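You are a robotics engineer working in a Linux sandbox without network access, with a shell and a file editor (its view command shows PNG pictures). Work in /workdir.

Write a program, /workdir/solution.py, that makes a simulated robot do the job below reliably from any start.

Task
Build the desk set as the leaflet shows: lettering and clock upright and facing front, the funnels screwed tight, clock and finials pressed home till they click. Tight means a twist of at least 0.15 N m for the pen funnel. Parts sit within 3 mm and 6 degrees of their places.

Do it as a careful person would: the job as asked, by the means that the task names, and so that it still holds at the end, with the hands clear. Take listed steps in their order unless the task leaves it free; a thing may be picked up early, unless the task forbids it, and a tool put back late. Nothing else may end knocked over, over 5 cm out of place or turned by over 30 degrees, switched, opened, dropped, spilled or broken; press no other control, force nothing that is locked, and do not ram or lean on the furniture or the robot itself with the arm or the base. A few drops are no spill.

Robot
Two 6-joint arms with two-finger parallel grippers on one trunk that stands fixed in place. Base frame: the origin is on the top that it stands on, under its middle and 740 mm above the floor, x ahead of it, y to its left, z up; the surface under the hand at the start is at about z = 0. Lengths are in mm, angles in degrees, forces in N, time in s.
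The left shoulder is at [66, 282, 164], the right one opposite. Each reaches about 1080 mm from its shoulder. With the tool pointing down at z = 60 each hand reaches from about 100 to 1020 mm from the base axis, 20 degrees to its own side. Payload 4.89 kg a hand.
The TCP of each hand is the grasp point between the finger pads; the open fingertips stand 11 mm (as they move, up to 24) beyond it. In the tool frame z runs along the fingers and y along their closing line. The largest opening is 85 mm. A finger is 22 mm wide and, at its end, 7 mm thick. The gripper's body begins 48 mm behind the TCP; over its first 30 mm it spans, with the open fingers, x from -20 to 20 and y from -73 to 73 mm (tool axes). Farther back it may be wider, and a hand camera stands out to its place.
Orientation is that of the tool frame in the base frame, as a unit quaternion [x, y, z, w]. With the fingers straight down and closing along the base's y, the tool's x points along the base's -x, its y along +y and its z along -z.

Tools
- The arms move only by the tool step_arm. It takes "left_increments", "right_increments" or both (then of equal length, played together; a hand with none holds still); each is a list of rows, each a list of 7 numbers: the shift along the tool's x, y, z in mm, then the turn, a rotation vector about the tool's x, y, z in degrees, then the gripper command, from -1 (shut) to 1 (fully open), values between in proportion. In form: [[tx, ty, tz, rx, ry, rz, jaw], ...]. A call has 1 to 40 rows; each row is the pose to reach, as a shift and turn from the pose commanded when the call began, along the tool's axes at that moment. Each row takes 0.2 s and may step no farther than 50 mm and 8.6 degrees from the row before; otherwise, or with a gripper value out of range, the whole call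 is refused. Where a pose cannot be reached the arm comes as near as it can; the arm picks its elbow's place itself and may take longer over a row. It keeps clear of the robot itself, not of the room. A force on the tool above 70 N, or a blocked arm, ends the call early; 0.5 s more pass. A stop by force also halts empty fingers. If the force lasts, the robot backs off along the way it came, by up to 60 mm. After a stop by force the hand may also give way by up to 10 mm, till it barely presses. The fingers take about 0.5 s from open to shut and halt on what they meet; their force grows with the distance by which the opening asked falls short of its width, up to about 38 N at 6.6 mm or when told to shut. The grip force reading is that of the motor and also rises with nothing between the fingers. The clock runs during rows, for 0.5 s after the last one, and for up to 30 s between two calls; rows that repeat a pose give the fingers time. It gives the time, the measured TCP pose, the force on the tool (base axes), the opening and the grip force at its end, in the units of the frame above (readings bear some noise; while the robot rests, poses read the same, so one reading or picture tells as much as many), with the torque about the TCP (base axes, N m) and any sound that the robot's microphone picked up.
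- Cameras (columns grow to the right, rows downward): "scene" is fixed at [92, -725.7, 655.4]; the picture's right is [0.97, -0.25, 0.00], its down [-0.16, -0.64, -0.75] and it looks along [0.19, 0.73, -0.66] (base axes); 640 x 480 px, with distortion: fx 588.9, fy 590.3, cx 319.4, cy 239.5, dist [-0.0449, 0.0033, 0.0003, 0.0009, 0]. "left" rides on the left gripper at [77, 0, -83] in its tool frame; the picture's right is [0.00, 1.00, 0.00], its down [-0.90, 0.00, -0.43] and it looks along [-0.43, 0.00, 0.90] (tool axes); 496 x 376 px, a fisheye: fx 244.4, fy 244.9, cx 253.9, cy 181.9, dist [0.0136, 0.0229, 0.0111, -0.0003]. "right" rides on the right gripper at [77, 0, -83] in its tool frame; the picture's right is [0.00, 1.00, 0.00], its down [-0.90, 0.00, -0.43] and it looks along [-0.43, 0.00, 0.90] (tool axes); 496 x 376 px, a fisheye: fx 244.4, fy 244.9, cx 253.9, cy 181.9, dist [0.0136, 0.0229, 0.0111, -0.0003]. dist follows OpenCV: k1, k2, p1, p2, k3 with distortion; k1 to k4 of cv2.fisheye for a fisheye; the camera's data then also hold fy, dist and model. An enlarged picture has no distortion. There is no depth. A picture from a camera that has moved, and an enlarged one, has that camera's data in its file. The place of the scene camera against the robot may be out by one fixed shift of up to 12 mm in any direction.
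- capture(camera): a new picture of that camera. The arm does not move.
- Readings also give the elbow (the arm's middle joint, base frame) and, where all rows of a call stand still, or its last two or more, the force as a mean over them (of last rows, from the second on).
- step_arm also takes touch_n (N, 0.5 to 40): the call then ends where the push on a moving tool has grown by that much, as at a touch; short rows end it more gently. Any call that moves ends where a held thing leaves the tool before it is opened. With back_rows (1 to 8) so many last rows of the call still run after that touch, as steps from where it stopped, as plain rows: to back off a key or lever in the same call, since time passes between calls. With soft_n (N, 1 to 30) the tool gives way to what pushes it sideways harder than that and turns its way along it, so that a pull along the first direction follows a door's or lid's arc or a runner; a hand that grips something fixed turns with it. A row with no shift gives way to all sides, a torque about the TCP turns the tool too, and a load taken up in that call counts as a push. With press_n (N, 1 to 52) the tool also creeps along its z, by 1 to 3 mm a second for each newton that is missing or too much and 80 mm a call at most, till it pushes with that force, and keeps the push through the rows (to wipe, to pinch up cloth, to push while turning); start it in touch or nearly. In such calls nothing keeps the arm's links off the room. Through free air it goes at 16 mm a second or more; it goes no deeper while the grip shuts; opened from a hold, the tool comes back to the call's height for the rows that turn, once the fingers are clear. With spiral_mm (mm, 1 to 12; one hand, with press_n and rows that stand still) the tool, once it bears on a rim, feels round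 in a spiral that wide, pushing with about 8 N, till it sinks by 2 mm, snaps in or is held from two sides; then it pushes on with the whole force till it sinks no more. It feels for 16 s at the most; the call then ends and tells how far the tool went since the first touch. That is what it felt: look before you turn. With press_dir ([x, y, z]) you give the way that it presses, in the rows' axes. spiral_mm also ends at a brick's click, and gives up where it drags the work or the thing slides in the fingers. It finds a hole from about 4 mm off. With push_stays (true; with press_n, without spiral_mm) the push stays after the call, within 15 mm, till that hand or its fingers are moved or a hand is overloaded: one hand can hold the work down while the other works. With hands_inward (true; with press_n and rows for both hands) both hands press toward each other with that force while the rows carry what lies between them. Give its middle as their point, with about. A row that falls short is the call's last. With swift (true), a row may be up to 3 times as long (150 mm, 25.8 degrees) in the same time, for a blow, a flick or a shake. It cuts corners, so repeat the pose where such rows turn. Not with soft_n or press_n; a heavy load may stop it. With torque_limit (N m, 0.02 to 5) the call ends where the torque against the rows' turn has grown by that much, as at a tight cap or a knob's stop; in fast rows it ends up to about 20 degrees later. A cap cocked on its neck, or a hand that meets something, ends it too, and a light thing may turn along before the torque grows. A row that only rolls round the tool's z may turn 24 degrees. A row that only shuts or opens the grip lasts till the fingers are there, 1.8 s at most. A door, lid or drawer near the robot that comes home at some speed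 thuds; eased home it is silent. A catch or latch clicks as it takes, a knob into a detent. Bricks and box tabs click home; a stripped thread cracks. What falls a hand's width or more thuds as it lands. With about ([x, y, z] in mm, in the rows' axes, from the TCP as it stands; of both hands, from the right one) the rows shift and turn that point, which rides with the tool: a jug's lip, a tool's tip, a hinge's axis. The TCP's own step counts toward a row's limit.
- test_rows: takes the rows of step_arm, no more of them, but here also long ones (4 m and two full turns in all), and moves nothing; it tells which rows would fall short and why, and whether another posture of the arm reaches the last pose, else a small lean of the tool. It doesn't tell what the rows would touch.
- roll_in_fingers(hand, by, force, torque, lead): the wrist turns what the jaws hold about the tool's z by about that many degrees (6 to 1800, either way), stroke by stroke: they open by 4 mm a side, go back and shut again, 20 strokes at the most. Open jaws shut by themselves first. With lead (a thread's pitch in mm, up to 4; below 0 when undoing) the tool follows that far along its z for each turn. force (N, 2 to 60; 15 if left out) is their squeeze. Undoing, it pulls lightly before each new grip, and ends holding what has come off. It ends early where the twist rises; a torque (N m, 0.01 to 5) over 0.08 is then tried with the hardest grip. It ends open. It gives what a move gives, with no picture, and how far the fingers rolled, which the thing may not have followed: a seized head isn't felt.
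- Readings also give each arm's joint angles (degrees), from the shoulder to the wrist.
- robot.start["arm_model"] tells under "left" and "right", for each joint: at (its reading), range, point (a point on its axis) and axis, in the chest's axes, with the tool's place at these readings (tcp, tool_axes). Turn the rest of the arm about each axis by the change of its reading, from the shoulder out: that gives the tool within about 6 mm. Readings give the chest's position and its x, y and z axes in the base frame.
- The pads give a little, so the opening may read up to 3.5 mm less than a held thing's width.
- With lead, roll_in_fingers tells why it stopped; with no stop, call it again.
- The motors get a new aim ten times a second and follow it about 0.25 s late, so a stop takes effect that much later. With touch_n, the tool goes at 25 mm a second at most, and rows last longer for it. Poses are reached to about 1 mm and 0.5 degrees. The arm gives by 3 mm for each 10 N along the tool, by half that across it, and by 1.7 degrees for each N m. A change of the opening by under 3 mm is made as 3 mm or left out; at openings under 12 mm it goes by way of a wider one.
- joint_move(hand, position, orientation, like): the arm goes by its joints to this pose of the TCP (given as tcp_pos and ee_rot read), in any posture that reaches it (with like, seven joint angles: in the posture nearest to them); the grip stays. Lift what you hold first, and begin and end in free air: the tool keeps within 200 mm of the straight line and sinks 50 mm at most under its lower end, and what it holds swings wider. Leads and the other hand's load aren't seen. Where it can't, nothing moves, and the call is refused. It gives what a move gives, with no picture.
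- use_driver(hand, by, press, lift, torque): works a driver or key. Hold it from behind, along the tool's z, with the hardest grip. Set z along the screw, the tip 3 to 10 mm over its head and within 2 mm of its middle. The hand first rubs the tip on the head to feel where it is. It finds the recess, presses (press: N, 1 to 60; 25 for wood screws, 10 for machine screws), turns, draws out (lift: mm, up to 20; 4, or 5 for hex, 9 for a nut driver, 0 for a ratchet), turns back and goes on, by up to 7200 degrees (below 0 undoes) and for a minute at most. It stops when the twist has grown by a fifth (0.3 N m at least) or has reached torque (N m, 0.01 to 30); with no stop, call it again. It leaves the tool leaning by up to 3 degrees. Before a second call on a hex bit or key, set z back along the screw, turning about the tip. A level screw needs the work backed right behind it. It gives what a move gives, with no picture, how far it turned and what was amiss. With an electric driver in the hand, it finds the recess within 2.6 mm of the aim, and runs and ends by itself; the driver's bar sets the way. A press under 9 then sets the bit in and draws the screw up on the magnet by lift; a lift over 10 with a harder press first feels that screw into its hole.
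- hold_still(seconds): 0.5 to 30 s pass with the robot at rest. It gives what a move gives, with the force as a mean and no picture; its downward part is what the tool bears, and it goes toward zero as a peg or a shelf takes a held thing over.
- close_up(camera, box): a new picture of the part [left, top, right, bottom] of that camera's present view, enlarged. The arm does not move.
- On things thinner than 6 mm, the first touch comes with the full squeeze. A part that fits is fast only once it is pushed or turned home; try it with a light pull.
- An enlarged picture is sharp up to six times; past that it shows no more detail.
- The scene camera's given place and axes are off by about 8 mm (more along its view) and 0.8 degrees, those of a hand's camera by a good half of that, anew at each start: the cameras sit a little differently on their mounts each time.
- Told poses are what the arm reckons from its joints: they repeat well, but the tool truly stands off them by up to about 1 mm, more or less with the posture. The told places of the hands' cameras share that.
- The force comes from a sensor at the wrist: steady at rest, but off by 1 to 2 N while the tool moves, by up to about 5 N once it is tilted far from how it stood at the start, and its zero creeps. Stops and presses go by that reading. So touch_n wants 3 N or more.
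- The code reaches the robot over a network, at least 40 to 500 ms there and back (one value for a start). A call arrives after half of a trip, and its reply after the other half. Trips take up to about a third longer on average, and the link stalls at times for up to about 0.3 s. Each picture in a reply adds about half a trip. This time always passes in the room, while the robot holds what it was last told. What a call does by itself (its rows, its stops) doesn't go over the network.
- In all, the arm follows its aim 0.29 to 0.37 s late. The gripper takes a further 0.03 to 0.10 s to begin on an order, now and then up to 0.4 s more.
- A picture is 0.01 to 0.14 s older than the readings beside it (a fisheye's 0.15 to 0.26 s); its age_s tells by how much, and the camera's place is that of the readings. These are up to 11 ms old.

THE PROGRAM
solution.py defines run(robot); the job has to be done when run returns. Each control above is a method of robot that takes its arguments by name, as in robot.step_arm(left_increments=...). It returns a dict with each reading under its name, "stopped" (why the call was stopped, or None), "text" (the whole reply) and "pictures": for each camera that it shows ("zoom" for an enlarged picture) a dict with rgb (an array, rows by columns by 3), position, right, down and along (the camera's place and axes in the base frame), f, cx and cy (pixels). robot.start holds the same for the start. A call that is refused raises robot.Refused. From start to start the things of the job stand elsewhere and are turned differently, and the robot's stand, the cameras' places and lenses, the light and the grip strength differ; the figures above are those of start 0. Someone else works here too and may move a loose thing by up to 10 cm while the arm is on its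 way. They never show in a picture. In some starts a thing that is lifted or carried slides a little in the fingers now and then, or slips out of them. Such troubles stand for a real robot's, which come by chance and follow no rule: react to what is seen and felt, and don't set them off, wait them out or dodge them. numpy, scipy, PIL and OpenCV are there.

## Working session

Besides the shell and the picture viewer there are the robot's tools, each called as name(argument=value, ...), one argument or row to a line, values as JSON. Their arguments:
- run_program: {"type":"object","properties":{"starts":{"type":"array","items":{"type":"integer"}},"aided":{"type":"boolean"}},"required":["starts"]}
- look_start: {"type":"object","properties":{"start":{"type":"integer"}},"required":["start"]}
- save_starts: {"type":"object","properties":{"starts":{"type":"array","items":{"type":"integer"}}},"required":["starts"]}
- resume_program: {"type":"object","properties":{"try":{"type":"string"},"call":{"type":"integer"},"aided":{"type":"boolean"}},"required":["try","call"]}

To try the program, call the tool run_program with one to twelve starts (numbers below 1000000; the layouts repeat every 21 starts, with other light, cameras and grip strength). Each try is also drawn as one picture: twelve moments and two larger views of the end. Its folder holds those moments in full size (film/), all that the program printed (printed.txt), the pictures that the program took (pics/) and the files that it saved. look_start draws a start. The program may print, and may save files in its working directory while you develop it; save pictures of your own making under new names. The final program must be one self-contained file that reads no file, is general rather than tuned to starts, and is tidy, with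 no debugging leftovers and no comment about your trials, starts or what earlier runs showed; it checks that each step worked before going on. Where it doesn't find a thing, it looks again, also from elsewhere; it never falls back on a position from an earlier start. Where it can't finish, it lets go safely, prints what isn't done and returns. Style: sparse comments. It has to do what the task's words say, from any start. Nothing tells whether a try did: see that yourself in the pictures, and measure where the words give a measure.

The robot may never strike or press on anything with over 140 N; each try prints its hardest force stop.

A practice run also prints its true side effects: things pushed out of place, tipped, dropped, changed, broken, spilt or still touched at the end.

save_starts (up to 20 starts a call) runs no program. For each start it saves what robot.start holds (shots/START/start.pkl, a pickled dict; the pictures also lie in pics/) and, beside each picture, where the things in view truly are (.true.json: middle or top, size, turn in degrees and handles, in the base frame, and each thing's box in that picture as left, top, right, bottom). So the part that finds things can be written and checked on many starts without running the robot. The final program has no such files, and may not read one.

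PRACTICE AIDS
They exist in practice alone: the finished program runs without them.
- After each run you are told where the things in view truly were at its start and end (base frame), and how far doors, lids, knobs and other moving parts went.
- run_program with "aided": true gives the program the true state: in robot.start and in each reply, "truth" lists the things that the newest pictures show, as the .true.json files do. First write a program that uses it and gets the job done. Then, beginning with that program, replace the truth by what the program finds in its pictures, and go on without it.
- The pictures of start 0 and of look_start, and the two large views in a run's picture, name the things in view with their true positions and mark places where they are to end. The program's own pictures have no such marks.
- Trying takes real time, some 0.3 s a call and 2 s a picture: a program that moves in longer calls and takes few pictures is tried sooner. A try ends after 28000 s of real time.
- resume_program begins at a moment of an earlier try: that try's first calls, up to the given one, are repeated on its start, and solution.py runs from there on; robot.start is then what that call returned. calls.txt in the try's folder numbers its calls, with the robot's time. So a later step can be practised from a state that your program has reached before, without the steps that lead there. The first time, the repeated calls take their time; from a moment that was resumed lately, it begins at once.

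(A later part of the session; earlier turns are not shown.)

```bash
cd /workdir; sed -n 1,460p dev/p7_work.py
```

```text
# ---------------------------------------------------------------- looking round

SURVEY = [((440, 260, 340), 0), ((330, 40, 340), 0), ((190, 150, 340), 10)]
WIDER_SURVEY = [((480, 440, 380), 0), ((470, 60, 380), -10), ((300, 300, 360), 15), ((210, 40, 380), 25)]
TILES = [(20, 15, 220, 215), (153, 15, 353, 215), (285, 15, 485, 215)]
FINE = (3, 2, 1.2, 0.8, 0.6)


def extent(thing, margin, T=None):
    return apply(thing.T if T is None else T, cuboid(thing.kind.low - margin, thing.kind.high + margin))


def tour(cell, stops):
    views = []
    for hand, side in zip(cell.hands, (1, -1)):
        taken = []
        for (x, y, z), tilt in stops:
            try:
                cell.travel(hand, shift(x, side * y, z) @ turn(Y, tilt) @ DOWN, None if hand.held else OPEN)
            except Trouble:
                continue
            taken += [snap(hand, box=box) for box in TILES]
        if hand.white is None and taken:
            hand.white = table_colour(taken)
        views += taken
        for v in taken: keep(v, 'survey')  # dbg
    return views


def vantage(cell, hand, point, tool, aside, rise=60):
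    """Takes the hand, turned as near to this tool pose as it can be, to see the point from so far aside."""
    options = np.array(list(itertools.product((0, 35, 80, 130), (0, 25, -25, 55, -55, 90, -90, 135, -135, 180),
                                              (0, 20, -20))))
    poses = np.array([frame(point) @ turn(Z, yaw) @ frame(R=tool[:3, :3]) @ turn(Y, lean)
                      @ shift(aside - 77, 0, -rise - more) for more, yaw, lean in options])
    width, load = (hand.held.width, hand.held.beads()) if hand.held else (OPEN, None)
    slack = cell.space(hand).slack(poses, width, load)
    eyes = carried(poses, np.r_[hand.lens[:3, 3], 0][None])
    sight = block_gap(cell.body(66), eyes + np.linspace(0, 0.9, 8)[:, None] * (np.r_[point, 0] - eyes))
    order = np.argsort(np.abs(options) @ (1, 1, 6) + 6 * np.maximum(0, 14 - slack) + 15 * np.maximum(0, 22 - sight))
    why = Lost(f'the {hand.name} hand finds no place to look from')
    for pose in poses[order][slack[order] > 6][:3]:
        try:
            return cell.travel(hand, pose, None if hand.held else OPEN)
        except Trouble as trouble:
            why = trouble
    raise why


def calibrate_lenses(cell):
    middle, area = apply(cell.base.T, (0, 0, TOP)), plate(0, 2, TOP, 64, 50)
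    for hand in cell.hands:
        facing = np.degrees(np.arctan2(*(middle - hand.arm.foot * hand.arm.mirror)[1::-1]))
        views, space = [], cell.space(hand)
        shots = [(-130, 0, 0), (-45, 0, 60), (45, 0, -60), (130, 0, 0), (0, 20, 0), (0, -15, 0),
                 (-85, 0, 0), (85, 0, 0), (0, 0, 0), (-40, -20, 0), (40, -20, 0), (180, 0, 0), (180, 20, 0)]
        for yaw, tilt, side in shots:
            R = turn(Z, facing + yaw) @ turn(Y, tilt) @ DOWN
            ray = apply(R, (-0.15, side / 250, 1))
            pose = moved(R, middle + ray * 260 / ray[2] - apply(R, LENS[:3, 3]))
            if len(views) < 6 and space.slack(pose, OPEN) > 0:
                try:
                    cell.travel(hand, pose, OPEN)
                except Trouble:
                    continue
                views.append(snap(hand, apply(cell.base.T, area)))
        cell.base.T = calibrate(hand, cell.base, views)
        hand.calibrated = True
        log('lens', hand.name, len(views), untwist(inv(LENS) @ hand.lens), cell.base.T[:3, 3], yaw_of(cell.base.T))  # dbg


def move_base(cell, T):
    for thing in cell.things:
        if thing.seat is cell.base:
            thing.T = T @ inv(cell.base.T) @ thing.T
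    cell.base.T = T


def survey(cell, steps):
    """Finds the base, the stands and every part that is neither fitted nor held."""
    views = []
    for stops in SURVEY, WIDER_SURVEY:
        views += tour(cell, stops)
        T = find_base(views, cell.base)
        if T is None:
            continue
        cell.base = cell.base or Thing(BASE, T)
        move_base(cell, T)
        if not all(hand.calibrated for hand in cell.hands):
            cell.things = [cell.base]
            calibrate_lenses(cell)
        if stops is SURVEY:
            inspect(cell, steps)
        held = [hand.held.thing for hand in cell.hands if hand.held]
        seated = [t for t in cell.things if t.seat is cell.base and t.sunk > 0 and t not in cell.mirages]
        things = [cell.base, *held, *seated]
        wanted = without([place.kind for place in steps], things)
        for thing in find_stands(views, cell.things):
            if thing.kind.fixture or thing.kind in wanted and doubts(thing, cell.mirages) < 2:
                things.append(thing)
                wanted = without(wanted, [thing])
        leaflet = find_leaflet(views, cell.base) or next((t for t in cell.things if t.kind is LEAFLET), None)
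        things += [leaflet] if leaflet else []
        signs = find_sign(views, things, cell.mirages) if SIGN in wanted else []
        things, wanted = things + signs, without(wanted, signs)
        parts = find_parts(wanted, views, things, cell.mirages)
        cell.things, cell.fixed = things + parts, [] if leaflet else UNSEEN[1:]
        orient_board(cell.things)
        log('found', [(t.kind.name, *t.middle.round().astype(int).tolist()) for t in cell.things if not t.fitted], 'missing', [k.name for k in without(wanted, parts)])  # dbg
        if leaflet and not without(wanted, parts):
            return
    if not cell.base:
        raise Lost('the base is nowhere to be seen')


def without(kinds, things):
    """The kinds, less one for each of the things."""
    return list((Counter(kinds) - Counter(thing.kind for thing in things)).elements())


def leeway(thing, settled):
    if thing.sunk > thing.T[2, 3]:
        lean = 3 if thing.kind is PEN else 0.7
        return 2, 2, 0.4, lean, lean, 2
    return (2, 2, 0.4, 0.2, 0.2, 4) if settled else (3, 3, 2, 6, 6, 10)


def identify(thing, views, things):
    """Turns a part of symmetrical outline so that its marks match the views; returns whether that is certain."""
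    kind = thing.kind
    if kind is CLOCK:
        def red(T):
            return max(sampled(v.mask(RED), v, T, [[(0, 13, 17), (-1, 15.5, 17), (1, 15.5, 17)]]).mean() for v in views)

        thing.T = max((thing.T @ turn(Z, a) for a in range(0, 360, 3)), key=red)
        return red(thing.T) > 120
    if len(kind.twins) < 2:
        return True
    poses = [fit(Thing(kind, thing.T, thing.sunk), [v], (1, 1, 0.1, 0.1, 0.1, 1), things, FINE)[0] for v in views]
    twins = [twin for twin in kind.twins if thing.sunk < 0 or twin[2, 2] > 0]
    scores = [sum(mark_seen(kind, T @ twin, v) for T, v in zip(poses, views)) for twin in twins]
    scores[0] += 1.2 * thing.oriented
    log('  marks', np.round(scores, 2))  # dbg
    thing.T = thing.T @ twins[int(np.argmax(scores))]
    second, best = sorted(scores)[-2:]
    return best - second > 1.0


def examine(cell, hand, thing, tool):
    """Looks closely at a loose part and corrects its pose; returns the views."""
    kind, others = thing.kind, [t for t in cell.things if t is not thing]
    top = np.r_[thing.middle[:2], extent(thing, 0)[:, 2].max()]
    yaw = yaw_of(thing.T) + 90 if kind is SIGN else np.degrees(np.arctan2(-tool[0, 1], tool[1, 1]))
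    views = []

    def look(turned, aside):
        vantage(cell, hand, top, turn(Z, yaw + turned) @ DOWN, aside)
        views.append(snap(hand, extent(thing, 12)))
        keep(views[-1], f'{kind.name}', [thing])  # dbg

    def worth(guess):
        guess.T, share = fit(guess, views, np.array(leeway(guess, False)) * (2, 2, 1, 1, 1, 1), others, (7, 5) + FINE)
        level = thing.sunk < 0 or abs(guess.T[2, 3] - thing.T[2, 3]) < 2.5
        return level * share * (1 if kind is SIGN else min(1, 0.3 + agreement(guess, views))), guess

    look(0, 0)
    look(0, 77)
    guesses = [worth(Thing(kind, thing.T, thing.sunk))]
    if thing.sunk < 0 and (guesses[0][0] < 0.7 or kind is not CASE and abs(thing.T[2, 2]) < 0.95):
        found = sorted(candidates(kind, views, others), key=lambda c: -c[0])[:3]
        guesses += [worth(guess) for _, guess in found if np.linalg.norm(guess.middle - thing.middle) < 25]
    score, guess = max(guesses, key=lambda g: g[0])
    log('  examined', kind.name, hand.name, [round(g[0], 2) for g in guesses], guess.middle - thing.middle)  # dbg
    if score < 0.4:
        cell.mirages.append(thing)
        raise Lost(f'the {kind.name} is not where it was')
    thing.T, thing.oriented = guess.T, thing.oriented and guess is guesses[0][1]
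    for turned in (180, 90, 270, None):
        thing.oriented = identify(thing, views, others)
        if thing.oriented or turned is None or kind in (PILLAR, CASE, CLOCK, SIGN) and thing.T[2, 2] < 0.5:
            break
        look(turned, 100)
    thing.settled = thing.sunk < 0 and settle(thing, others)
    thing.T = fit(thing, views, leeway(thing, thing.settled), others, FINE)[0]
    log('  at', thing.middle, 'axis', thing.T[:3, 2], 'yaw %.1f' % yaw_of(thing.T), thing.settled)  # dbg
    return views


# ---------------------------------------------------------------- taking and putting

CLICK, PITCH, TIGHT = 'snap', 1.0, 0.25
HOME, ASKEW, GONE, UNCLEAR = range(4)


def short_of(hand, goal, way):
    return (goal[:3, 3] - hand.T[:3, 3]) @ way


def feel(hand, goal, touch=6.0, pace=2.0, fast=0.0):
    """Goes straight to the goal, the first mm faster, and stops at a touch; returns how much of the way is left."""
    way = goal[:3, 3] - hand.T[:3, 3]
    fast = np.clip(fast, 0, np.linalg.norm(way) - pace)
    middle = moved(goal, unit(way) * fast - way)
    hand.play((line(hand.T, middle, 5.0, 2) if fast > 0 else []) + line(middle, goal, pace, 2), touch_n=touch)
    log('  feel', (hand.reply['stopped'] or '')[:18], 'left %.2f' % short_of(hand, goal, unit(way)), 'off', untwist(inv(goal) @ hand.T), 'F', hand.read('force'), hand.sounds)  # dbg
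    return short_of(hand, goal, unit(way))


def let_go(hand, width, back=RETREAT):
    if hand.held:
        thing = hand.held.thing
        thing.T, thing.holder, hand.held = hand.T @ hand.held.pose, None, None
    hand.jaws(min(width, OPEN))
    hand.move(hand.T @ shift(z=-back), step=15)


def between_fingers(kind, grip):
    """How far the part reaches into the gripper, from the fingertips."""
    points = apply(inv(grip.tool), np.vstack([kind.points, kind.beads[:, :3]]))
    return tip(grip.width) - min(points[np.abs(points[:, 0]) < 13, 2], default=0)


def take(cell, move, thing, views):
    hand, grip, kind = move.hand, move.grip, thing.kind
    inside = between_fingers(kind, grip)
    back = max(inside + 15, 40)
    cell.tried.append((hand, grip))
    goal = thing.T @ grip.lean @ grip.tool
    cell.travel(hand, goal @ shift(z=-back), grip.width + move.spare, [goal])
    views = views + [snap(hand, extent(thing, 6))]
    keep(views[-1], f'{kind.name} pre', [thing])  # dbg
    if fit(thing, views[-1:], leeway(thing, thing.settled), cell.things, FINE)[1] < (0.2 if kind is SIGN else 0.35):
        raise Lost(f'the {kind.name} has moved')
    before = thing.T  # dbg
    thing.T = fit(thing, views, leeway(thing, thing.settled), cell.things, FINE)[0]
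    log('  pre-grasp', untwist(inv(before) @ thing.T))  # dbg
    goal, lift = thing.T @ grip.lean @ grip.tool, way_out(thing)
    cramped = cell.space(hand, [thing]).slack(shifted(goal[None], np.outer((0.5, 1), lift)), grip.width).min() < 2
    outs = [lift] if thing.seat else [lift, 3 * Z - np.linalg.norm(lift) * goal[:3, 2]][int(cramped):]
    out = next((out for out in outs if hand.reaches(goal, moved(goal, out))), None)
    if out is None:
        raise Trouble(f'the {hand.name} arm can\'t take the {kind.name} that way')
    # The edges of the lying sign are so low that the fingertips have to brush the ground.
    goal = moved(goal, -1.3 * Z * (kind is SIGN and grip.width > 2))
    hand.move(goal @ shift(z=-inside - 4), step=15)
    if feel(hand, goal, fast=inside - 2) > 1.5:
        hand.move(goal @ shift(z=-back), step=15)
        raise Trouble(f'a finger met something at the {kind.name}')
    if kind is SIGN and thing.sunk > 0:
        cell.mirages.append(copy(thing))
    width = hand.jaws(0)
    log('  width', width, hand.read('grasp_force'), 'F', hand.read('force'))  # dbg
    pose = squared(inv(hand.T) @ thing.T @ grip.lean, grip)
    closed = max(grip.width - 4.5, EMPTY) < width < grip.width + 2.5
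    if not closed or hand.move(moved(hand.T, out), step=5, touch_n=9) or hand.width < EMPTY:
        log('  not taken', hand.reply['stopped'], hand.width)  # dbg
        let_go(hand, grip.width + move.spare, back)
        raise (Lost if kind is SIGN else Trouble)(f'the {kind.name} did not come with the fingers')
    hand.held, thing.holder = Load(thing, pose, grip.width, grip.point), hand
    thing.sunk, thing.seat = -50.0, None


def squared(pose, grip):
    """The part's pose in the hand once the pads have centred it and turned it parallel to them."""
    error = untwist(pose @ grip.tool)
    return twist(error * [1, 0, 1, 0, 1, 0]) @ inv(grip.tool)


def check_load(hand, view):
    """Corrects the pose of the held part. Only if that fits clearly better is it taken to have slid down or swung."""
    load, kind = hand.held, hand.held.thing.kind
    thing, across, before = load.thing, view.tool[:3, 1], view.tool @ load.pose
    pads = frame(apply(before, load.point))
    downs = [unit(v - across * (v @ across)) for v in (-Z, view.tool[:3, :3] @ load.down)]

    def found(handicap, spread, down=view.tool[:3, 2], slide=0, swing=0, reaches=FINE):
        thing.T = moved(pads @ turn(across, swing) @ inv(pads) @ before, slide * down)
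        axes = np.c_[np.cross(across, down), across, down]
        thing.T, share = fit(thing, [view], spread, (), reaches, axes)
        if kind is CLOCK and identify(thing, [view], ()):
            thing.T, share = fit(thing, [view], (0.2, 0.2, 0.2, 0.2, 0.2, 8), (), FINE, thing.T[:3, :3])
        way = axes.T @ (apply(thing.T, load.point) - pads[:3, 3]) / spread[:3]
        return share - handicap - 0.005 * (way[0] ** 2 + (way[2] ** 2 if way[2] < 0 or not slide else 0)), thing.T

    fits = [found(0, (0.4, 0.2, 0.3, 0.1, 0.1, 0.1))]
    for down in downs[:1 + (angle_between(*downs) > 15)]:
        starts = (2, 0), (1, 6), (1, -6), (6, 0), (11, 0), (17, 0), (24, 0)
        fits += [found(0.1, (0.4 + slide / 8, 0.2, 3, 0.5, 3, 0.5), down, slide, swing) for slide, swing in starts]
    if max(share for share, _ in fits) < 0.55:
        swings = 0, 20, -20, 45, -45, 90, -90, 125, -125
        fits += [found(0.15 + abs(a) / 1000, (3, 0.6, 9, 1.5, 9, 1.5), downs[0], 0, a, WIDE + FINE) for a in swings]
    share, T = max(fits, key=lambda f: f[0])
    log('  load', np.r_[view.tool[:3, :3].T @ (apply(T, load.point) - pads[:3, 3]), rotvec(inv(view.tool) @ T @ inv(load.pose))], 'shares', np.array([fits[0][0], max(f[0] for f in fits[1:]), len(fits)]), hand.width)  # dbg
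    load.unsure = share < 0.25 or hand.width < load.width - 4.5
    thing.T = before if load.unsure else T
    load.pose = inv(view.tool) @ thing.T
    if load.unsure or np.linalg.norm(apply(T, kind.points) - apply(before, kind.points), axis=1).max() > 5:
        raise Trouble(f'the {kind.name} slid in the fingers')


def corner_errors(hand, pose, rays):
    return np.cross(apply(pose, sign_end(pose)) - hand.lens[:3, 3], rays)[:, 1]


def centre_sign(hand, view):
    """Corrects the held sign's pose across its faces."""
    sign = Thing(SIGN, view.tool @ hand.held.pose)
    T, share = fit(sign, [view], (0.004, 0.3, 0.004, 0.001, 0.001, 0.001), (), FINE, view.tool[:3, :3])
    hand.held.pose = inv(view.tool) @ T
    return share


def check_sign(hand, view, hang=0.0):
    """Corrects the held sign's pose by the corners under the camera. How far it hangs can't be seen edge-on."""
    load = hand.held
    before = moved(load.pose, hang * Z)
    foot = frame(apply(before, apply(inv(before), (0, 0, 0)) * X))

    def posed(swing, slide):
        return foot @ turn(Y, swing) @ inv(foot) @ before @ shift(slide)

    for _ in range(2):
        centre_sign(hand, view)
        rays = corner_rays(view, load.pose)
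        spread = (9, 9) if np.abs(corner_errors(hand, before, rays)).max() > 0.9 else (0.25, 0.5)
        x = least_squares(lambda x: np.r_[corner_errors(hand, posed(*x), rays) / (0.3, 0.2), x / spread], (0.0, 0.0)).x
        load.pose = moved(posed(*x), Y * (load.pose - before)[1, 3])
    load.unsure = centre_sign(hand, view) < 0.4 or abs(x[0]) > 16
    log('  sign load', corner_errors(hand, before, rays), 'swing, slide', x, 'share %.2f' % centre_sign(hand, view))  # dbg
    if load.unsure:
        load.pose = before
        raise Trouble('the sign has swung in the fingers')


def lay_down(cell, move, thing):
    hand, pose = move.hand, move.rest @ move.lean
    goal = pose @ inv(hand.held.pose)
    cell.travel(hand, moved(goal, STANDOFF * Z), None, [goal])
    view = snap(hand, np.vstack([extent(thing, 8, hand.T @ hand.held.pose), extent(thing, 0, pose)]))
    if thing.kind is not SIGN:
        check_load(hand, view)
    keep(view, f'{thing.kind.name} lay', [thing])  # dbg
    goal = pose @ inv(hand.held.pose)
    hand.move(moved(goal, 8 * Z), step=10)
    feel(hand, moved(goal, -0.6 * Z), 4.0)
    let_go(hand, move.grip.width + move.grip.spares[-1])
    thing.laid.append(move.rest)
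    thing.T = thing.T @ inv(move.lean)
    thing.T = moved(thing.T, Z * (move.rest[2, 3] - thing.T[2, 3]))


def make_room(cell):
    """Where the arms would be in each other's way at the clock, drags the base a little; returns whether it did."""
    busy = any(hand.held for hand in cell.hands) or any(t.seat is cell.base and t.sunk > 0 for t in cell.things)
    hand, tools = (None, None) if busy or roomy(cell, cell.base.T, 33) else next(drags(cell), (None, None))
    if hand is None:
        return False
    cell.travel(hand, moved(tools[0], 40 * Z), SOCKET_WIDTH, tools[[0, -1]])
    known = cell.base.T
    refit_base(cell, [snap(hand, extent(cell.base, 0))])
    tools = cell.base.T @ inv(known) @ tools
    hand.move(moved(tools[0], 10 * Z), step=10)
    if feel(hand, tools[0]) < 2:
        hand.play([*tools[1:], tools[-2]], touch_n=30)
        log('  dragged', hand.reply['stopped'], hand.read('force'), hand.read('wrist_torque'))  # dbg
    cell.base.T = hand.T @ inv(tools[0]) @ cell.base.T
    hand.move(moved(hand.T, 40 * Z), step=8)
    return True


def refit_base(cell, views):
    """Corrects the base's pose by the last of the views; the earlier ones move with it."""
    scope = 1 if len(views) == 1 else 0.4
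    T, share = fit(cell.base, views[-1:], (2 * scope, 2 * scope, 0.4, 0.05, 0.05, 0.7 * scope),
                   cell.things, (5,) + FINE)
    log('  base', untwist(inv(cell.base.T) @ T), 'share %.2f' % share)  # dbg
    T = upright(T[:3, 3], yaw_of(T))
    for view in views[:-1]:
        view.tool = T @ inv(cell.base.T) @ view.tool
    move_base(cell, T)
    return share


def refit_seat(cell, place, views):
    """Corrects the pose of the base and of the parts that the next one goes into."""
    shares = [refit_base(cell, views)]
    for host in place.hosts:
        host.thing.T = cell.base.T @ host.pose
        host.thing.T, share = fit(host.thing, views, (0.3, 0.3, 0.2, 1, 1, 1), cell.things, FINE)
        log('  host', untwist(inv(cell.base.T @ host.pose) @ host.thing.T), 'share %.2f' % share)  # dbg
        shares.append(share)
    # Close over the polished base, glare may hide most edges.
    if max(shares[len(views) > 1:] or shares) < (0.35 if len(views) == 1 else 0.22):
        raise Lost(f'the seat of the {place.kind.name} is not where it was')


def bring(cell, move, thing, place):
    """Brings the part before its place and measures both; returns the seating tool pose, the way in and the views."""
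    hand, way = move.hand, cell.base.T[:3, :3] @ place.way

    def seated():
        return place.goal(cell.base) @ move.spin @ inv(hand.held.pose)

    mouth = place.goal(cell.base)[:3, 3] - place.depth * way
    area = mouth + cuboid(*np.outer((-1, 1), (thing.kind.radius * 0.6 + 14,) * 2 + (12,)))
    area = np.vstack([area] + [extent(host.thing, 3) for host in place.hosts])
    bottom = apply(hand.held.pose, thing.kind.points)[:, 2].max()
    vantage(cell, hand, mouth, seated(), 5, bottom + 35)
    views = [snap(hand, area)]
    if thing.kind is CLOCK:
        check_load(hand, snap(hand, extent(thing, 8, hand.T @ hand.held.pose)))
    keep(views[-1], f'{thing.kind.name} seat', cell.things)  # dbg
    refit_seat(cell, place, views)
    cell.travel(hand, moved(seated(), -way * place.standoff), None, [seated()])
    views.append(snap(hand, np.vstack([area, extent(thing, 5, hand.T @ hand.held.pose)])))
    (check_sign if thing.kind is SIGN else check_load)(hand, views[-1])
    refit_seat(cell, place, views)
    keep(views[-1], f'{thing.kind.name} near', cell.things)  # dbg
    if not hand.reaches(moved(seated(), 2 * way)):
        raise Trouble(f'the {hand.name} arm can\'t fit the {thing.kind.name} that way')
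    return seated(), way, views


def approach(hand, place, goal, way):
    """Brings the part to 2 mm before its mouth; returns the push that the sensor reads there in free air."""
    free = -hand.read('force') @ way
    for gap, options in (6, {'touch_n': 6}), (2, {}):
        why = hand.move(moved(goal, -way * (place.depth + gap)), step=8, **options)
        tare = -hand.read('force') @ way
        log('  above', untwist(inv(moved(goal, -way * (place.depth + gap))) @ hand.T), 'push %.1f' % (tare - free))  # dbg
        hand.held.unsure = tare > free + 5
        if why or hand.held.unsure:
            raise Trouble(f'the {place.kind.name} was stopped before its seat')
    return tare


def push(hand, way, newtons, rows=8, **options):
    return hand.play([hand.T] * rows, press_n=float(np.clip(newtons, 1, 50)),
                     press_dir=(way @ hand.T[:3, :3]).tolist(), **options)


def slide_in(hand, place, goal, way, catch=0.0):
    """Lets the part slide under a light push that gives way sideways, till it is so near its seat or stuck."""
    tare, before, searched = approach(hand, place, goal, way), np.inf, False
    while (left := short_of(hand, goal, way)) > catch + 1.5:
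        if left < before - 1:
            push(hand, way, tare + 9, int(7 + left / 3), soft_n=1)
        elif left > max(place.depth - 2.5, catch + 2) and not searched:
            push(hand, way, tare + 9, spiral_mm=3)
            searched = True
        else:
            break
        before = left
        log('  slid', hand.reply['stopped'], searched, 'short %.2f' % short_of(hand, goal, way), untwist(inv(goal) @ hand.T), 'F', hand.read('force'), hand.sounds)  # dbg
    if left > catch + max(3, 0.4 * place.depth):
        raise Trouble(f'the {place.kind.name} does not go in')
    return tare
```

```bash
cd /workdir; sed -n 460,900p dev/p7_work.py
```

```text
def together(cell, shifts):
    """Shifts both hands at once, slowly; returns whether both got there."""
    n, rows = int(max(map(np.linalg.norm, shifts.values())) / 0.6) + 1, {}
    for hand, v in shifts.items():
        rows.update(hand.rows([moved(hand.T, v * min(k / n, 1)) for k in range(1, n + 3)], hand.asked))
    reply = cell.robot.step_arm(**rows)
    return not any([hand.note(reply) for hand in shifts])


def press_clock(cell, hand, place, goal, way):
    """The other hand backs the case while this one presses the clock till it clicks."""
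    helper, known = cell.other(hand), len(hand.refused)

    def backs(pose):
        try:
            return (cell.drive(helper, moved(pose, 3 * way + 30 * Z), 0)
                    and not helper.move(moved(pose, 3 * way), step=6, touch_n=5)
                    and helper.reaches(moved(pose, -3 * way)) and hand.reaches(moved(goal, 5 * way)))
        except Trouble:
            return False

    prop = next((pose for _, pose in props(cell, hand, place.hosts[0].thing, [goal])[0][:12] if backs(pose)), None)
    del hand.refused[known:]
    try:
        if prop is None:
            raise Trouble('the other hand does not get behind the clock case')
        tare = approach(hand, place, goal, way)
        for _ in range(3):
            hand.play(line(hand.T, moved(hand.T, (short_of(hand, goal, way) - 0.5) * way), 1.0), soft_n=1, touch_n=8)
            log('  entered', 'short %.2f' % short_of(hand, goal, way), -hand.read('force') @ way - tare, (hand.T - goal)[:3, 3], hand.read('force'), way, helper.read('force'))  # dbg
            if short_of(hand, goal, way) < 3 or -hand.read('force') @ way > tare + 6:
                break
        if short_of(hand, goal, way) > 4:
            raise Trouble('the clock does not go in')
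        helper.move(moved(prop, -3 * way), step=0.8, touch_n=4)
        strokes = 0
        while CLICK not in hand.sounds and strokes < 12 and -hand.read('force') @ way < tare + 36:
            strokes += 1
            if not together(cell, {hand: 1.5 * way, helper: -1.2 * way}) or short_of(hand, goal, way) > 5:
                break
            log('  squeeze', 'short %.2f' % short_of(hand, goal, way), -hand.read('force') @ way - tare, helper.read('force') @ way, hand.sounds)  # dbg
        for _ in range(strokes):
            squeeze = min(-hand.read('force') @ way - tare, helper.read('force') @ way)
            if squeeze <= 4.5:
                break
            together(cell, {hand: -0.3 * squeeze * way, helper: 0.3 * squeeze * way})
            log('  eased', 'short %.2f' % short_of(hand, goal, way), -hand.read('force') @ way - tare, helper.read('force') @ way)  # dbg
    finally:
        helper.play([moved(helper.T, 4 * way), moved(helper.T, 5 * way + 15 * Z), moved(helper.T, 5 * way + 45 * Z)])
    if CLICK not in hand.sounds:
        raise Trouble('the clock did not click')


def press_finial(hand, place, goal, way):
    push(hand, way, slide_in(hand, place, goal, way, 1.5) + 22)
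    log('  press', hand.reply['stopped'], untwist(inv(goal) @ hand.T), hand.read('force'), hand.sounds)  # dbg


def press_ball(hand, top):
    """A finial that slid in the fingers instead of clicking is pressed on its ball with the shut fingertips."""
    width, goal = hand.asked, frame(top, hand.T[:3, :3]) @ shift(z=-tip(0))
    hand.move(moved(goal, 12 * Z), step=10)
    hand.jaws(0)
    tare = hand.read('force')[2]
    if feel(hand, moved(goal, -2 * Z), 4.0, 1.0, 6) > 1:
        push(hand, -Z, tare + 32)
        log('  ball', hand.reply['stopped'], untwist(inv(goal) @ hand.T), hand.read('force'), hand.sounds)  # dbg
    hand.move(moved(goal, 12 * Z), step=5)
    hand.jaws(width)
    if CLICK not in hand.sounds:
        raise Trouble('the finial did not click')


def screw_funnel(hand, place, goal, way):
    slide_in(hand, place, goal, way, 5)
    grasp = hand.width

    def roll(by, **options):
        why = hand.note(hand.robot.roll_in_fingers(hand=hand.name, by=by, force=30,
                                                   lead=np.sign(by) * PITCH, **options))
        log('  roll', why, untwist(inv(goal) @ hand.T), hand.width)  # dbg
        return why or ''

    why = next(filter(None, (roll(1800, torque=TIGHT) for _ in range(4))), '')
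    if 'twist' not in why or short_of(hand, goal, way) > 3:
        for _ in range(3):
            if roll(-1800) or hand.width < grasp + 2:
                break
        hand.jaws(0)
        raise Trouble('the funnel did not come tight on its seat')


def gauge_sign(cell, hand, place):
    """How much farther than thought the sign hangs out of the fingers, found by setting it down on a pillar's pin."""
    load, level = hand.held, place.goal(cell.base)[:3, :3]
    under_pads = apply(inv(load.pose), (0, 0, 0)) * X
    goals = [frame(apply(host.thing.T, PILLAR.high * Z), level) @ frame(-under_pads) @ inv(load.pose)
             for host in place.hosts]
    goal = max(goals, key=lambda goal: cell.space(hand, as_it_is=True).slack(goal, 2))
    if hand.move(moved(goal, 22 * Z), step=15):
        raise Trouble('the hand does not get over the pillar')
    hang = feel(hand, moved(goal, -16 * Z), 3.5, 0.8) - 15.5
    hand.move(moved(hand.T, 12 * Z))
    log('  gauge', hang)  # dbg
    if hang < -14.5:
        raise Trouble('the sign does not meet the pin')
    return hang


def slot_sign(cell, hand, place, views):
    """The slots have no lead-in, so the corner under the camera goes in first, then the other, each lined up by eye."""
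    load, sign = hand.held, hand.held.thing
    near = int(np.sign(load.pose[0, 0]))
    area = np.vstack([extent(host.thing, 2) for host in place.hosts])

    def mouths(end):
        middle = place.goal(cell.base) @ shift(z=place.depth)
        return middle @ shift(apply(inv(middle) @ place.hosts[end > 0].thing.T, (5, 0, 52))[0] - end * 41)

    def aim(end, lean, reach, height, aside=0.0):
        near_corner = shift(near * reach, aside * (end == near), height) @ turn(Z, end * aside / 1.48 * (end != near))
        return mouths(end) @ near_corner @ turn(Y, near * lean) @ shift(-near * 42.5) @ inv(load.pose)

    def corner(end):
        return apply(inv(mouths(end)) @ hand.T @ load.pose, (end * 42.5, 0, 0))

    def line_up(end, pose, aside):
        for _ in range(3):
            goal = aim(end, *pose, aside)
            hand.play([moved(goal, 3 * Z), moved(goal, 1.5 * Z), goal])
            view = snap(hand, np.vstack([area, extent(sign, 3, hand.T @ load.pose)]))
            if end == near:
                centre_sign(hand, view)
                log('  upper', corner_errors(hand, load.pose, corner_rays(view, load.pose)))  # dbg
                if abs(corner_errors(hand, load.pose, corner_rays(view, load.pose))[0]) > 1:
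                    raise Trouble('the sign slid in the fingers')
            refit_seat(cell, place, views + [view])
            keep(view, 'sign corner', cell.things)  # dbg
            log('  corner', end, aside, corner(end))  # dbg
            if abs(corner(end)[1] - aside) < 0.25 and corner(end)[2] < 4:
                break

    def dips(end):
        depth, hinge = corner(end)[2] + 3.5, hand.T @ load.pose @ shift(near * 42.5)
        goal = moved(hand.T, -depth * Z) if end == near else hinge @ turn(Y, -near * depth / 1.48) @ inv(hinge) @ hand.T
        why = hand.play(line(hand.T, goal, 0.5, 0.3), touch_n=3)
        log('  dip', why and why[:18], corner(end), hand.read('force'), hand.read('wrist_torque'))  # dbg
        return not why or corner(end)[2] < -1.8

    check_sign(hand, views[-1], gauge_sign(cell, hand, place))
    hand.move(aim(near, 9.5, 41, 14), step=15)
    for end, pose in (near, (9.5, 41, 2)), (-near, (5, 42.9, -5.4)):
        for aside in 0, 0.55, -0.55, 0, 1.1, -1.1, 1.6, -1.6:
            line_up(end, pose, aside)
            if dips(end):
                break
        else:
            raise Trouble('the sign does not find its slots')
        if end == near:
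            hand.move(aim(end, 9.5, 41.3, -5.4))
    goal = aim(-near, 0, 42.8, -place.depth)
    hand.move(moved(goal, (place.depth - 11) * Z), step=2, touch_n=4)
    for _ in range(3):
        if not hand.play(line(hand.T, goal, 2.0), soft_n=1, touch_n=5) or short_of(hand, goal, -Z) <= 3:
            break
    log('  down', untwist(inv(goal) @ hand.T), hand.read('force'))  # dbg
    if short_of(hand, goal, -Z) > 12:
        raise Trouble('the sign does not go down')


def judge(cell, place, view):
    """What the view tells of the part in its place; where it shows the part, the part's pose is set."""
    thing, goal = place.thing, place.goal(cell.base)
    if thing.kind is SIGN and abs(unit(view.camera[:3, 3] - thing.middle) @ goal[:3, 1]) < 0.25:
        return UNCLEAR
    before, thing.T = thing.T, goal
    keep(view, f'{thing.kind.name} done', cell.things)  # dbg
    T, share = fit(thing, [view], (0.5, 0.5, 1.5, 1.5, 1.5, 2), cell.things, FINE)
    pivot = frame(thing.pivot)
    for lean in (0, 8, -8) if thing.kind in (CASE, CASED_CLOCK) else (0,):
        thing.T = goal @ pivot @ turn(X, lean) @ inv(pivot)
        far, far_share = fit(thing, [view], (1, 1, 5, 4, 4, 2), cell.things, WIDE[2:] + FINE)
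        if far_share > max(share + 0.15, 0.55) and angle_between(far[:3, 2], goal[:3, 2]) < 18:
            T, share = far, far_share
    thing.T, off = goal, untwist(inv(goal @ pivot) @ T @ pivot)
    colour = cover(view, thing, goal, backdrop(view, thing, cell.things))
    log('  verify', thing.kind.name, off, 'share %.2f' % share, 'cover', colour and round(colour, 2))  # dbg
    if share < 0.4:
        thing.T = before
        return GONE if colour is not None and colour < 0.2 else UNCLEAR
    thing.T = T
    degrees = {PEN: 8, CASED_CLOCK: 2.6}.get(thing.kind, 5)
    return HOME if np.linalg.norm(off[:3]) < 2.8 and np.linalg.norm(off[3:]) < degrees else ASKEW


def verify(cell, hand, place, view=None, free=True):
    """Looks at the part in its place, from more sides if need be; two looks must speak against it.

    A part that is gone is forgotten. One that sits askew counts as loose again if it is free to be lifted.
    """
    thing, looks = place.thing, [judge(cell, place, view)] if view else []
    for turned in 90, 20, 160:
        if HOME in looks:
            break
        try:
            vantage(cell, hand, thing.middle, cell.base.T @ turn(Z, turned) @ DOWN, 110, 70)
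        except Trouble:
            continue
        view = snap(hand, extent(thing, 30))
        refit_base(cell, [view])
        looks.append(judge(cell, place, view))
    against = [look for look in looks if look in (ASKEW, GONE)]
    verdict = HOME if HOME in looks else min(against) if len(against) > 1 else UNCLEAR
    thing.fitted = verdict != GONE and not (verdict == ASKEW and free)
    if not thing.fitted:
        place.thing = None
    elif verdict == ASKEW:
        print(f'The {thing.kind.name} looks askew, but can no longer be moved.')
    if verdict == GONE:
        cell.things.remove(thing)
    elif thing.fitted and verdict != HOME:
        thing.T = place.goal(cell.base)
    return verdict


def onlooker(cell):
    return min(cell.hands, key=lambda hand: (bool(hand.held), hand.arm.mirror[1] * cell.base.T[1, 3]))


def inspect(cell, steps):
    """Looks over the parts that were fitted; returns whether they all still are."""
    hand, fitted = onlooker(cell), [place for place in steps if place.thing]
    if fitted:
        vantage(cell, hand, apply(cell.base.T, (0, 0, 50)), cell.base.T @ turn(Z, 90) @ DOWN, 90, 190)
        view = snap(hand, np.vstack([extent(place.thing, 15) for place in fitted]))
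        refit_base(cell, [view])
    for place in fitted:
        if all(host.thing for host in place.hosts):
            verify(cell, hand, place, view, free=place.kind in (CASE, CASED_CLOCK, PEN))
        else:
            cell.things.remove(place.thing)
            place.thing = None
    return all(place.thing for place in fitted)


def find_seated(cell, place):
    """A part that is nowhere else to be seen may have slid into its place. If not made fast yet, it stays loose."""
    thing = place.thing = Thing(place.kind, place.goal(cell.base), place.sunk, cell.base)
    cell.things.append(thing)
    if verify(cell, onlooker(cell), place, free=place.kind is not CLOCK) in (GONE, UNCLEAR):
        place.thing, cell.things = None, [t for t in cell.things if t is not thing]
        raise Lost(f'no {place.kind.name} is to be seen')
    if place.kind in (FINIAL, FUNNEL):
        place.thing, thing.fitted = None, False


def unite(cell, steps):
    """Once the clock has clicked in, it and its case are one part."""
    case, clock = steps[0], steps.pop(1)
    cell.things.remove(clock.thing)
    case.kind = case.thing.kind = CASED_CLOCK
    verify(cell, onlooker(cell), case)


def fit_part(cell, move, thing, place):
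    hand, kind = move.hand, thing.kind
    goal, way, views = bring(cell, move, thing, place)
    hand.sounds = ''
    try:
        if kind is SIGN:
            slot_sign(cell, hand, place, views)
        elif kind is CLOCK:
            press_clock(cell, hand, place, goal, way)
        else:
            {FINIAL: press_finial, FUNNEL: screw_funnel}.get(kind, slide_in)(hand, place, goal, way)
    except Trouble:
        if CLICK not in hand.sounds or kind not in (CLOCK, FINIAL):
            if hand.move(moved(hand.T, -way * (place.standoff - short_of(hand, goal, way))), step=5, touch_n=9):
                let_go(hand, move.grip.width + kind.release)
                raise Lost(f'the {kind.name} is stuck')
            raise
    let_go(hand, move.grip.width + kind.release, max(RETREAT, between_fingers(kind, move.grip) * (kind is PEN) + 8))
    thing.sunk, thing.seat = place.sunk, cell.base
    if kind is FINIAL and CLICK not in hand.sounds:
        thing.T[2, 3] = place.goal(cell.base)[2, 3]
        press_ball(hand, apply(thing.T, FINIAL.high * Z))
    thing.fitted, place.thing = True, thing
    verdict = verify(cell, hand, place, snap(hand, extent(thing, 10)), free=kind not in (CLOCK, FINIAL, FUNNEL))
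    if not thing.fitted:
        raise (Lost if verdict == GONE else Trouble)(f'the {kind.name} is not in its place')
    for hand in cell.hands:
        hand.refused.clear()


# ---------------------------------------------------------------- the job

CARRIES, TROUBLES = 80, 25
TROUBLES = 8  # dbg


def choose(cell, place):
    """Picks the handiest loose part for the place and looks at it; returns it, the move and the views."""
    (_, move), thing = min(((plan(cell, t, place), t) for t in cell.loose(place.kind)), key=lambda p: p[0][0])
    views = []
    if not move:
        cell.mirages.append(copy(thing))
    for _ in range(2):
        hand = move.hand if move else cell.hands[int(thing.middle[1] < 0)]
        if views and views[0].hand is hand:
            break
        cell.tried.append((hand, None))
        views = examine(cell, hand, thing, thing.T @ move.grip.tool if move else DOWN)
        cell.tried.pop()
        move = plan(cell, thing, place, prefer=hand)[1]
    while not move and cell.daring < 18:
        cell.daring += 6
        move = plan(cell, thing, place)[1]
    if not move:
        cell.daring = 0
        raise Lost(f'there is no way to take the {thing.kind.name}')
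    log(place.kind.name, move.hand.name, 'tilt %.0f' % angle_between(-move.grip.tool[:3, 2], Z), 'to', 'place' if move.rest is None else move.rest[:3, 3])  # dbg
    return thing, move, views


def put_aside(cell, hand):
    """Lowers whatever the hand holds to a bare spot on the table and lets go."""
    thing = hand.held.thing
    for spot in free_spots(cell, thing):
        R = frame(R=hand.T[:3, :3])
        low = moved(R, spot - Z * min(apply(R @ hand.held.pose, thing.kind.points)[:, 2].min(), -30))
        try:
            cell.travel(hand, moved(low, 50 * Z))
        except Trouble:
            continue
        hand.move(moved(low, -30 * Z), step=4, touch_n=4)
        let_go(hand, hand.width + 16, 50)
        break


def carry(cell, place):
    """One carry of a part, to its place or to where it can be taken better."""
    hand = next((hand for hand in cell.hands if hand.held), None)
    if hand:
        thing = hand.held.thing
        thing.T = hand.T @ hand.held.pose
        move = None if hand.held.unsure or thing.kind is not place.kind else plan(cell, thing, place)[1]
        if not move:
            put_aside(cell, hand)
            raise Lost(f'the {thing.kind.name} had to be put down')
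    else:
        thing, move, views = choose(cell, place)
        take(cell, move, thing, views)
    mark(cell, STEPS, 'held ' + thing.kind.name)  # dbg
    if STOP == thing.kind.name: raise SystemExit  # dbg
    if move.rest is None:
        move.hand.held.attempts += 1
        fit_part(cell, move, thing, place)
        cell.tried.clear()
    else:
        lay_down(cell, move, thing)
        del cell.tried[len(cell.tried) - (hand is None):]
    cell.daring = 0


def dropped(cell):
    """Forgets loads that are gone; returns whether there was one."""
    gone = False
    for hand in cell.hands:
        load, hand.held = hand.held, None
        if load and hand.jaws(0) < EMPTY:
            load.thing.holder, gone = None, True
        else:
            hand.held = load
    return gone


def build(cell, steps):
    """Works through the steps, looking round afresh whenever something is amiss; returns whether all is done."""
    unsure, troubles = True, 0
    if RESUME: unsure = False  # dbg
    for _ in range(CARRIES):
        try:
            if unsure:
                survey(cell, steps)
                if make_room(cell):
                    continue
            unsure = False
            if steps[1].kind is CLOCK and steps[1].thing:
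                unite(cell, steps)
                unsure = not steps[0].thing
                continue
            place = next((place for place in steps if not place.thing), None)
            if SKIP: place = next((place for place in steps if not place.thing and place.kind.name not in SKIP), None) or exit()  # dbg
            if not place:
                if inspect(cell, steps):
                    return True
                raise Lost('a part is no longer in its place')
            mark(cell, steps, place.kind.name)  # dbg
            (carry if cell.loose(place.kind) else find_seated)(cell, place)
        except (Trouble, cell.robot.Refused) as trouble:
            print(f'Trying again: {trouble}.')
            troubles += 1
            unsure = dropped(cell) or unsure or isinstance(trouble, Lost)
            if troubles > TROUBLES:
                break
    return False


def run(robot):
    robot = Counted(robot)  # dbg
    cell, steps = Cell(robot), places()
    globals()["STEPS"] = steps  # dbg
    if RESUME: more = restore(cell, steps)  # dbg
    if RESUME and 'experiment' in globals(): return experiment(cell, steps, more)  # dbg
    for hand in cell.hands:
        if RESUME: break  # dbg
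        hand.move(moved(hand.T, Z * max(0, 340 - hand.T[2, 3])))
    done = build(cell, steps)
    for hand in cell.hands:
        try:
            if hand.held:
                put_aside(cell, hand)
            if hand.T[2, 3] < 260:
                cell.park(hand, PARKS)
        except Trouble as trouble:
            print(f'The {hand.name} hand could not withdraw: {trouble}.')
    left = [place.kind.name for place in steps if not place.thing] or ['the last check']
    print('The desk set is built.' if done else f'Not done: {", ".join(left)}.')
```

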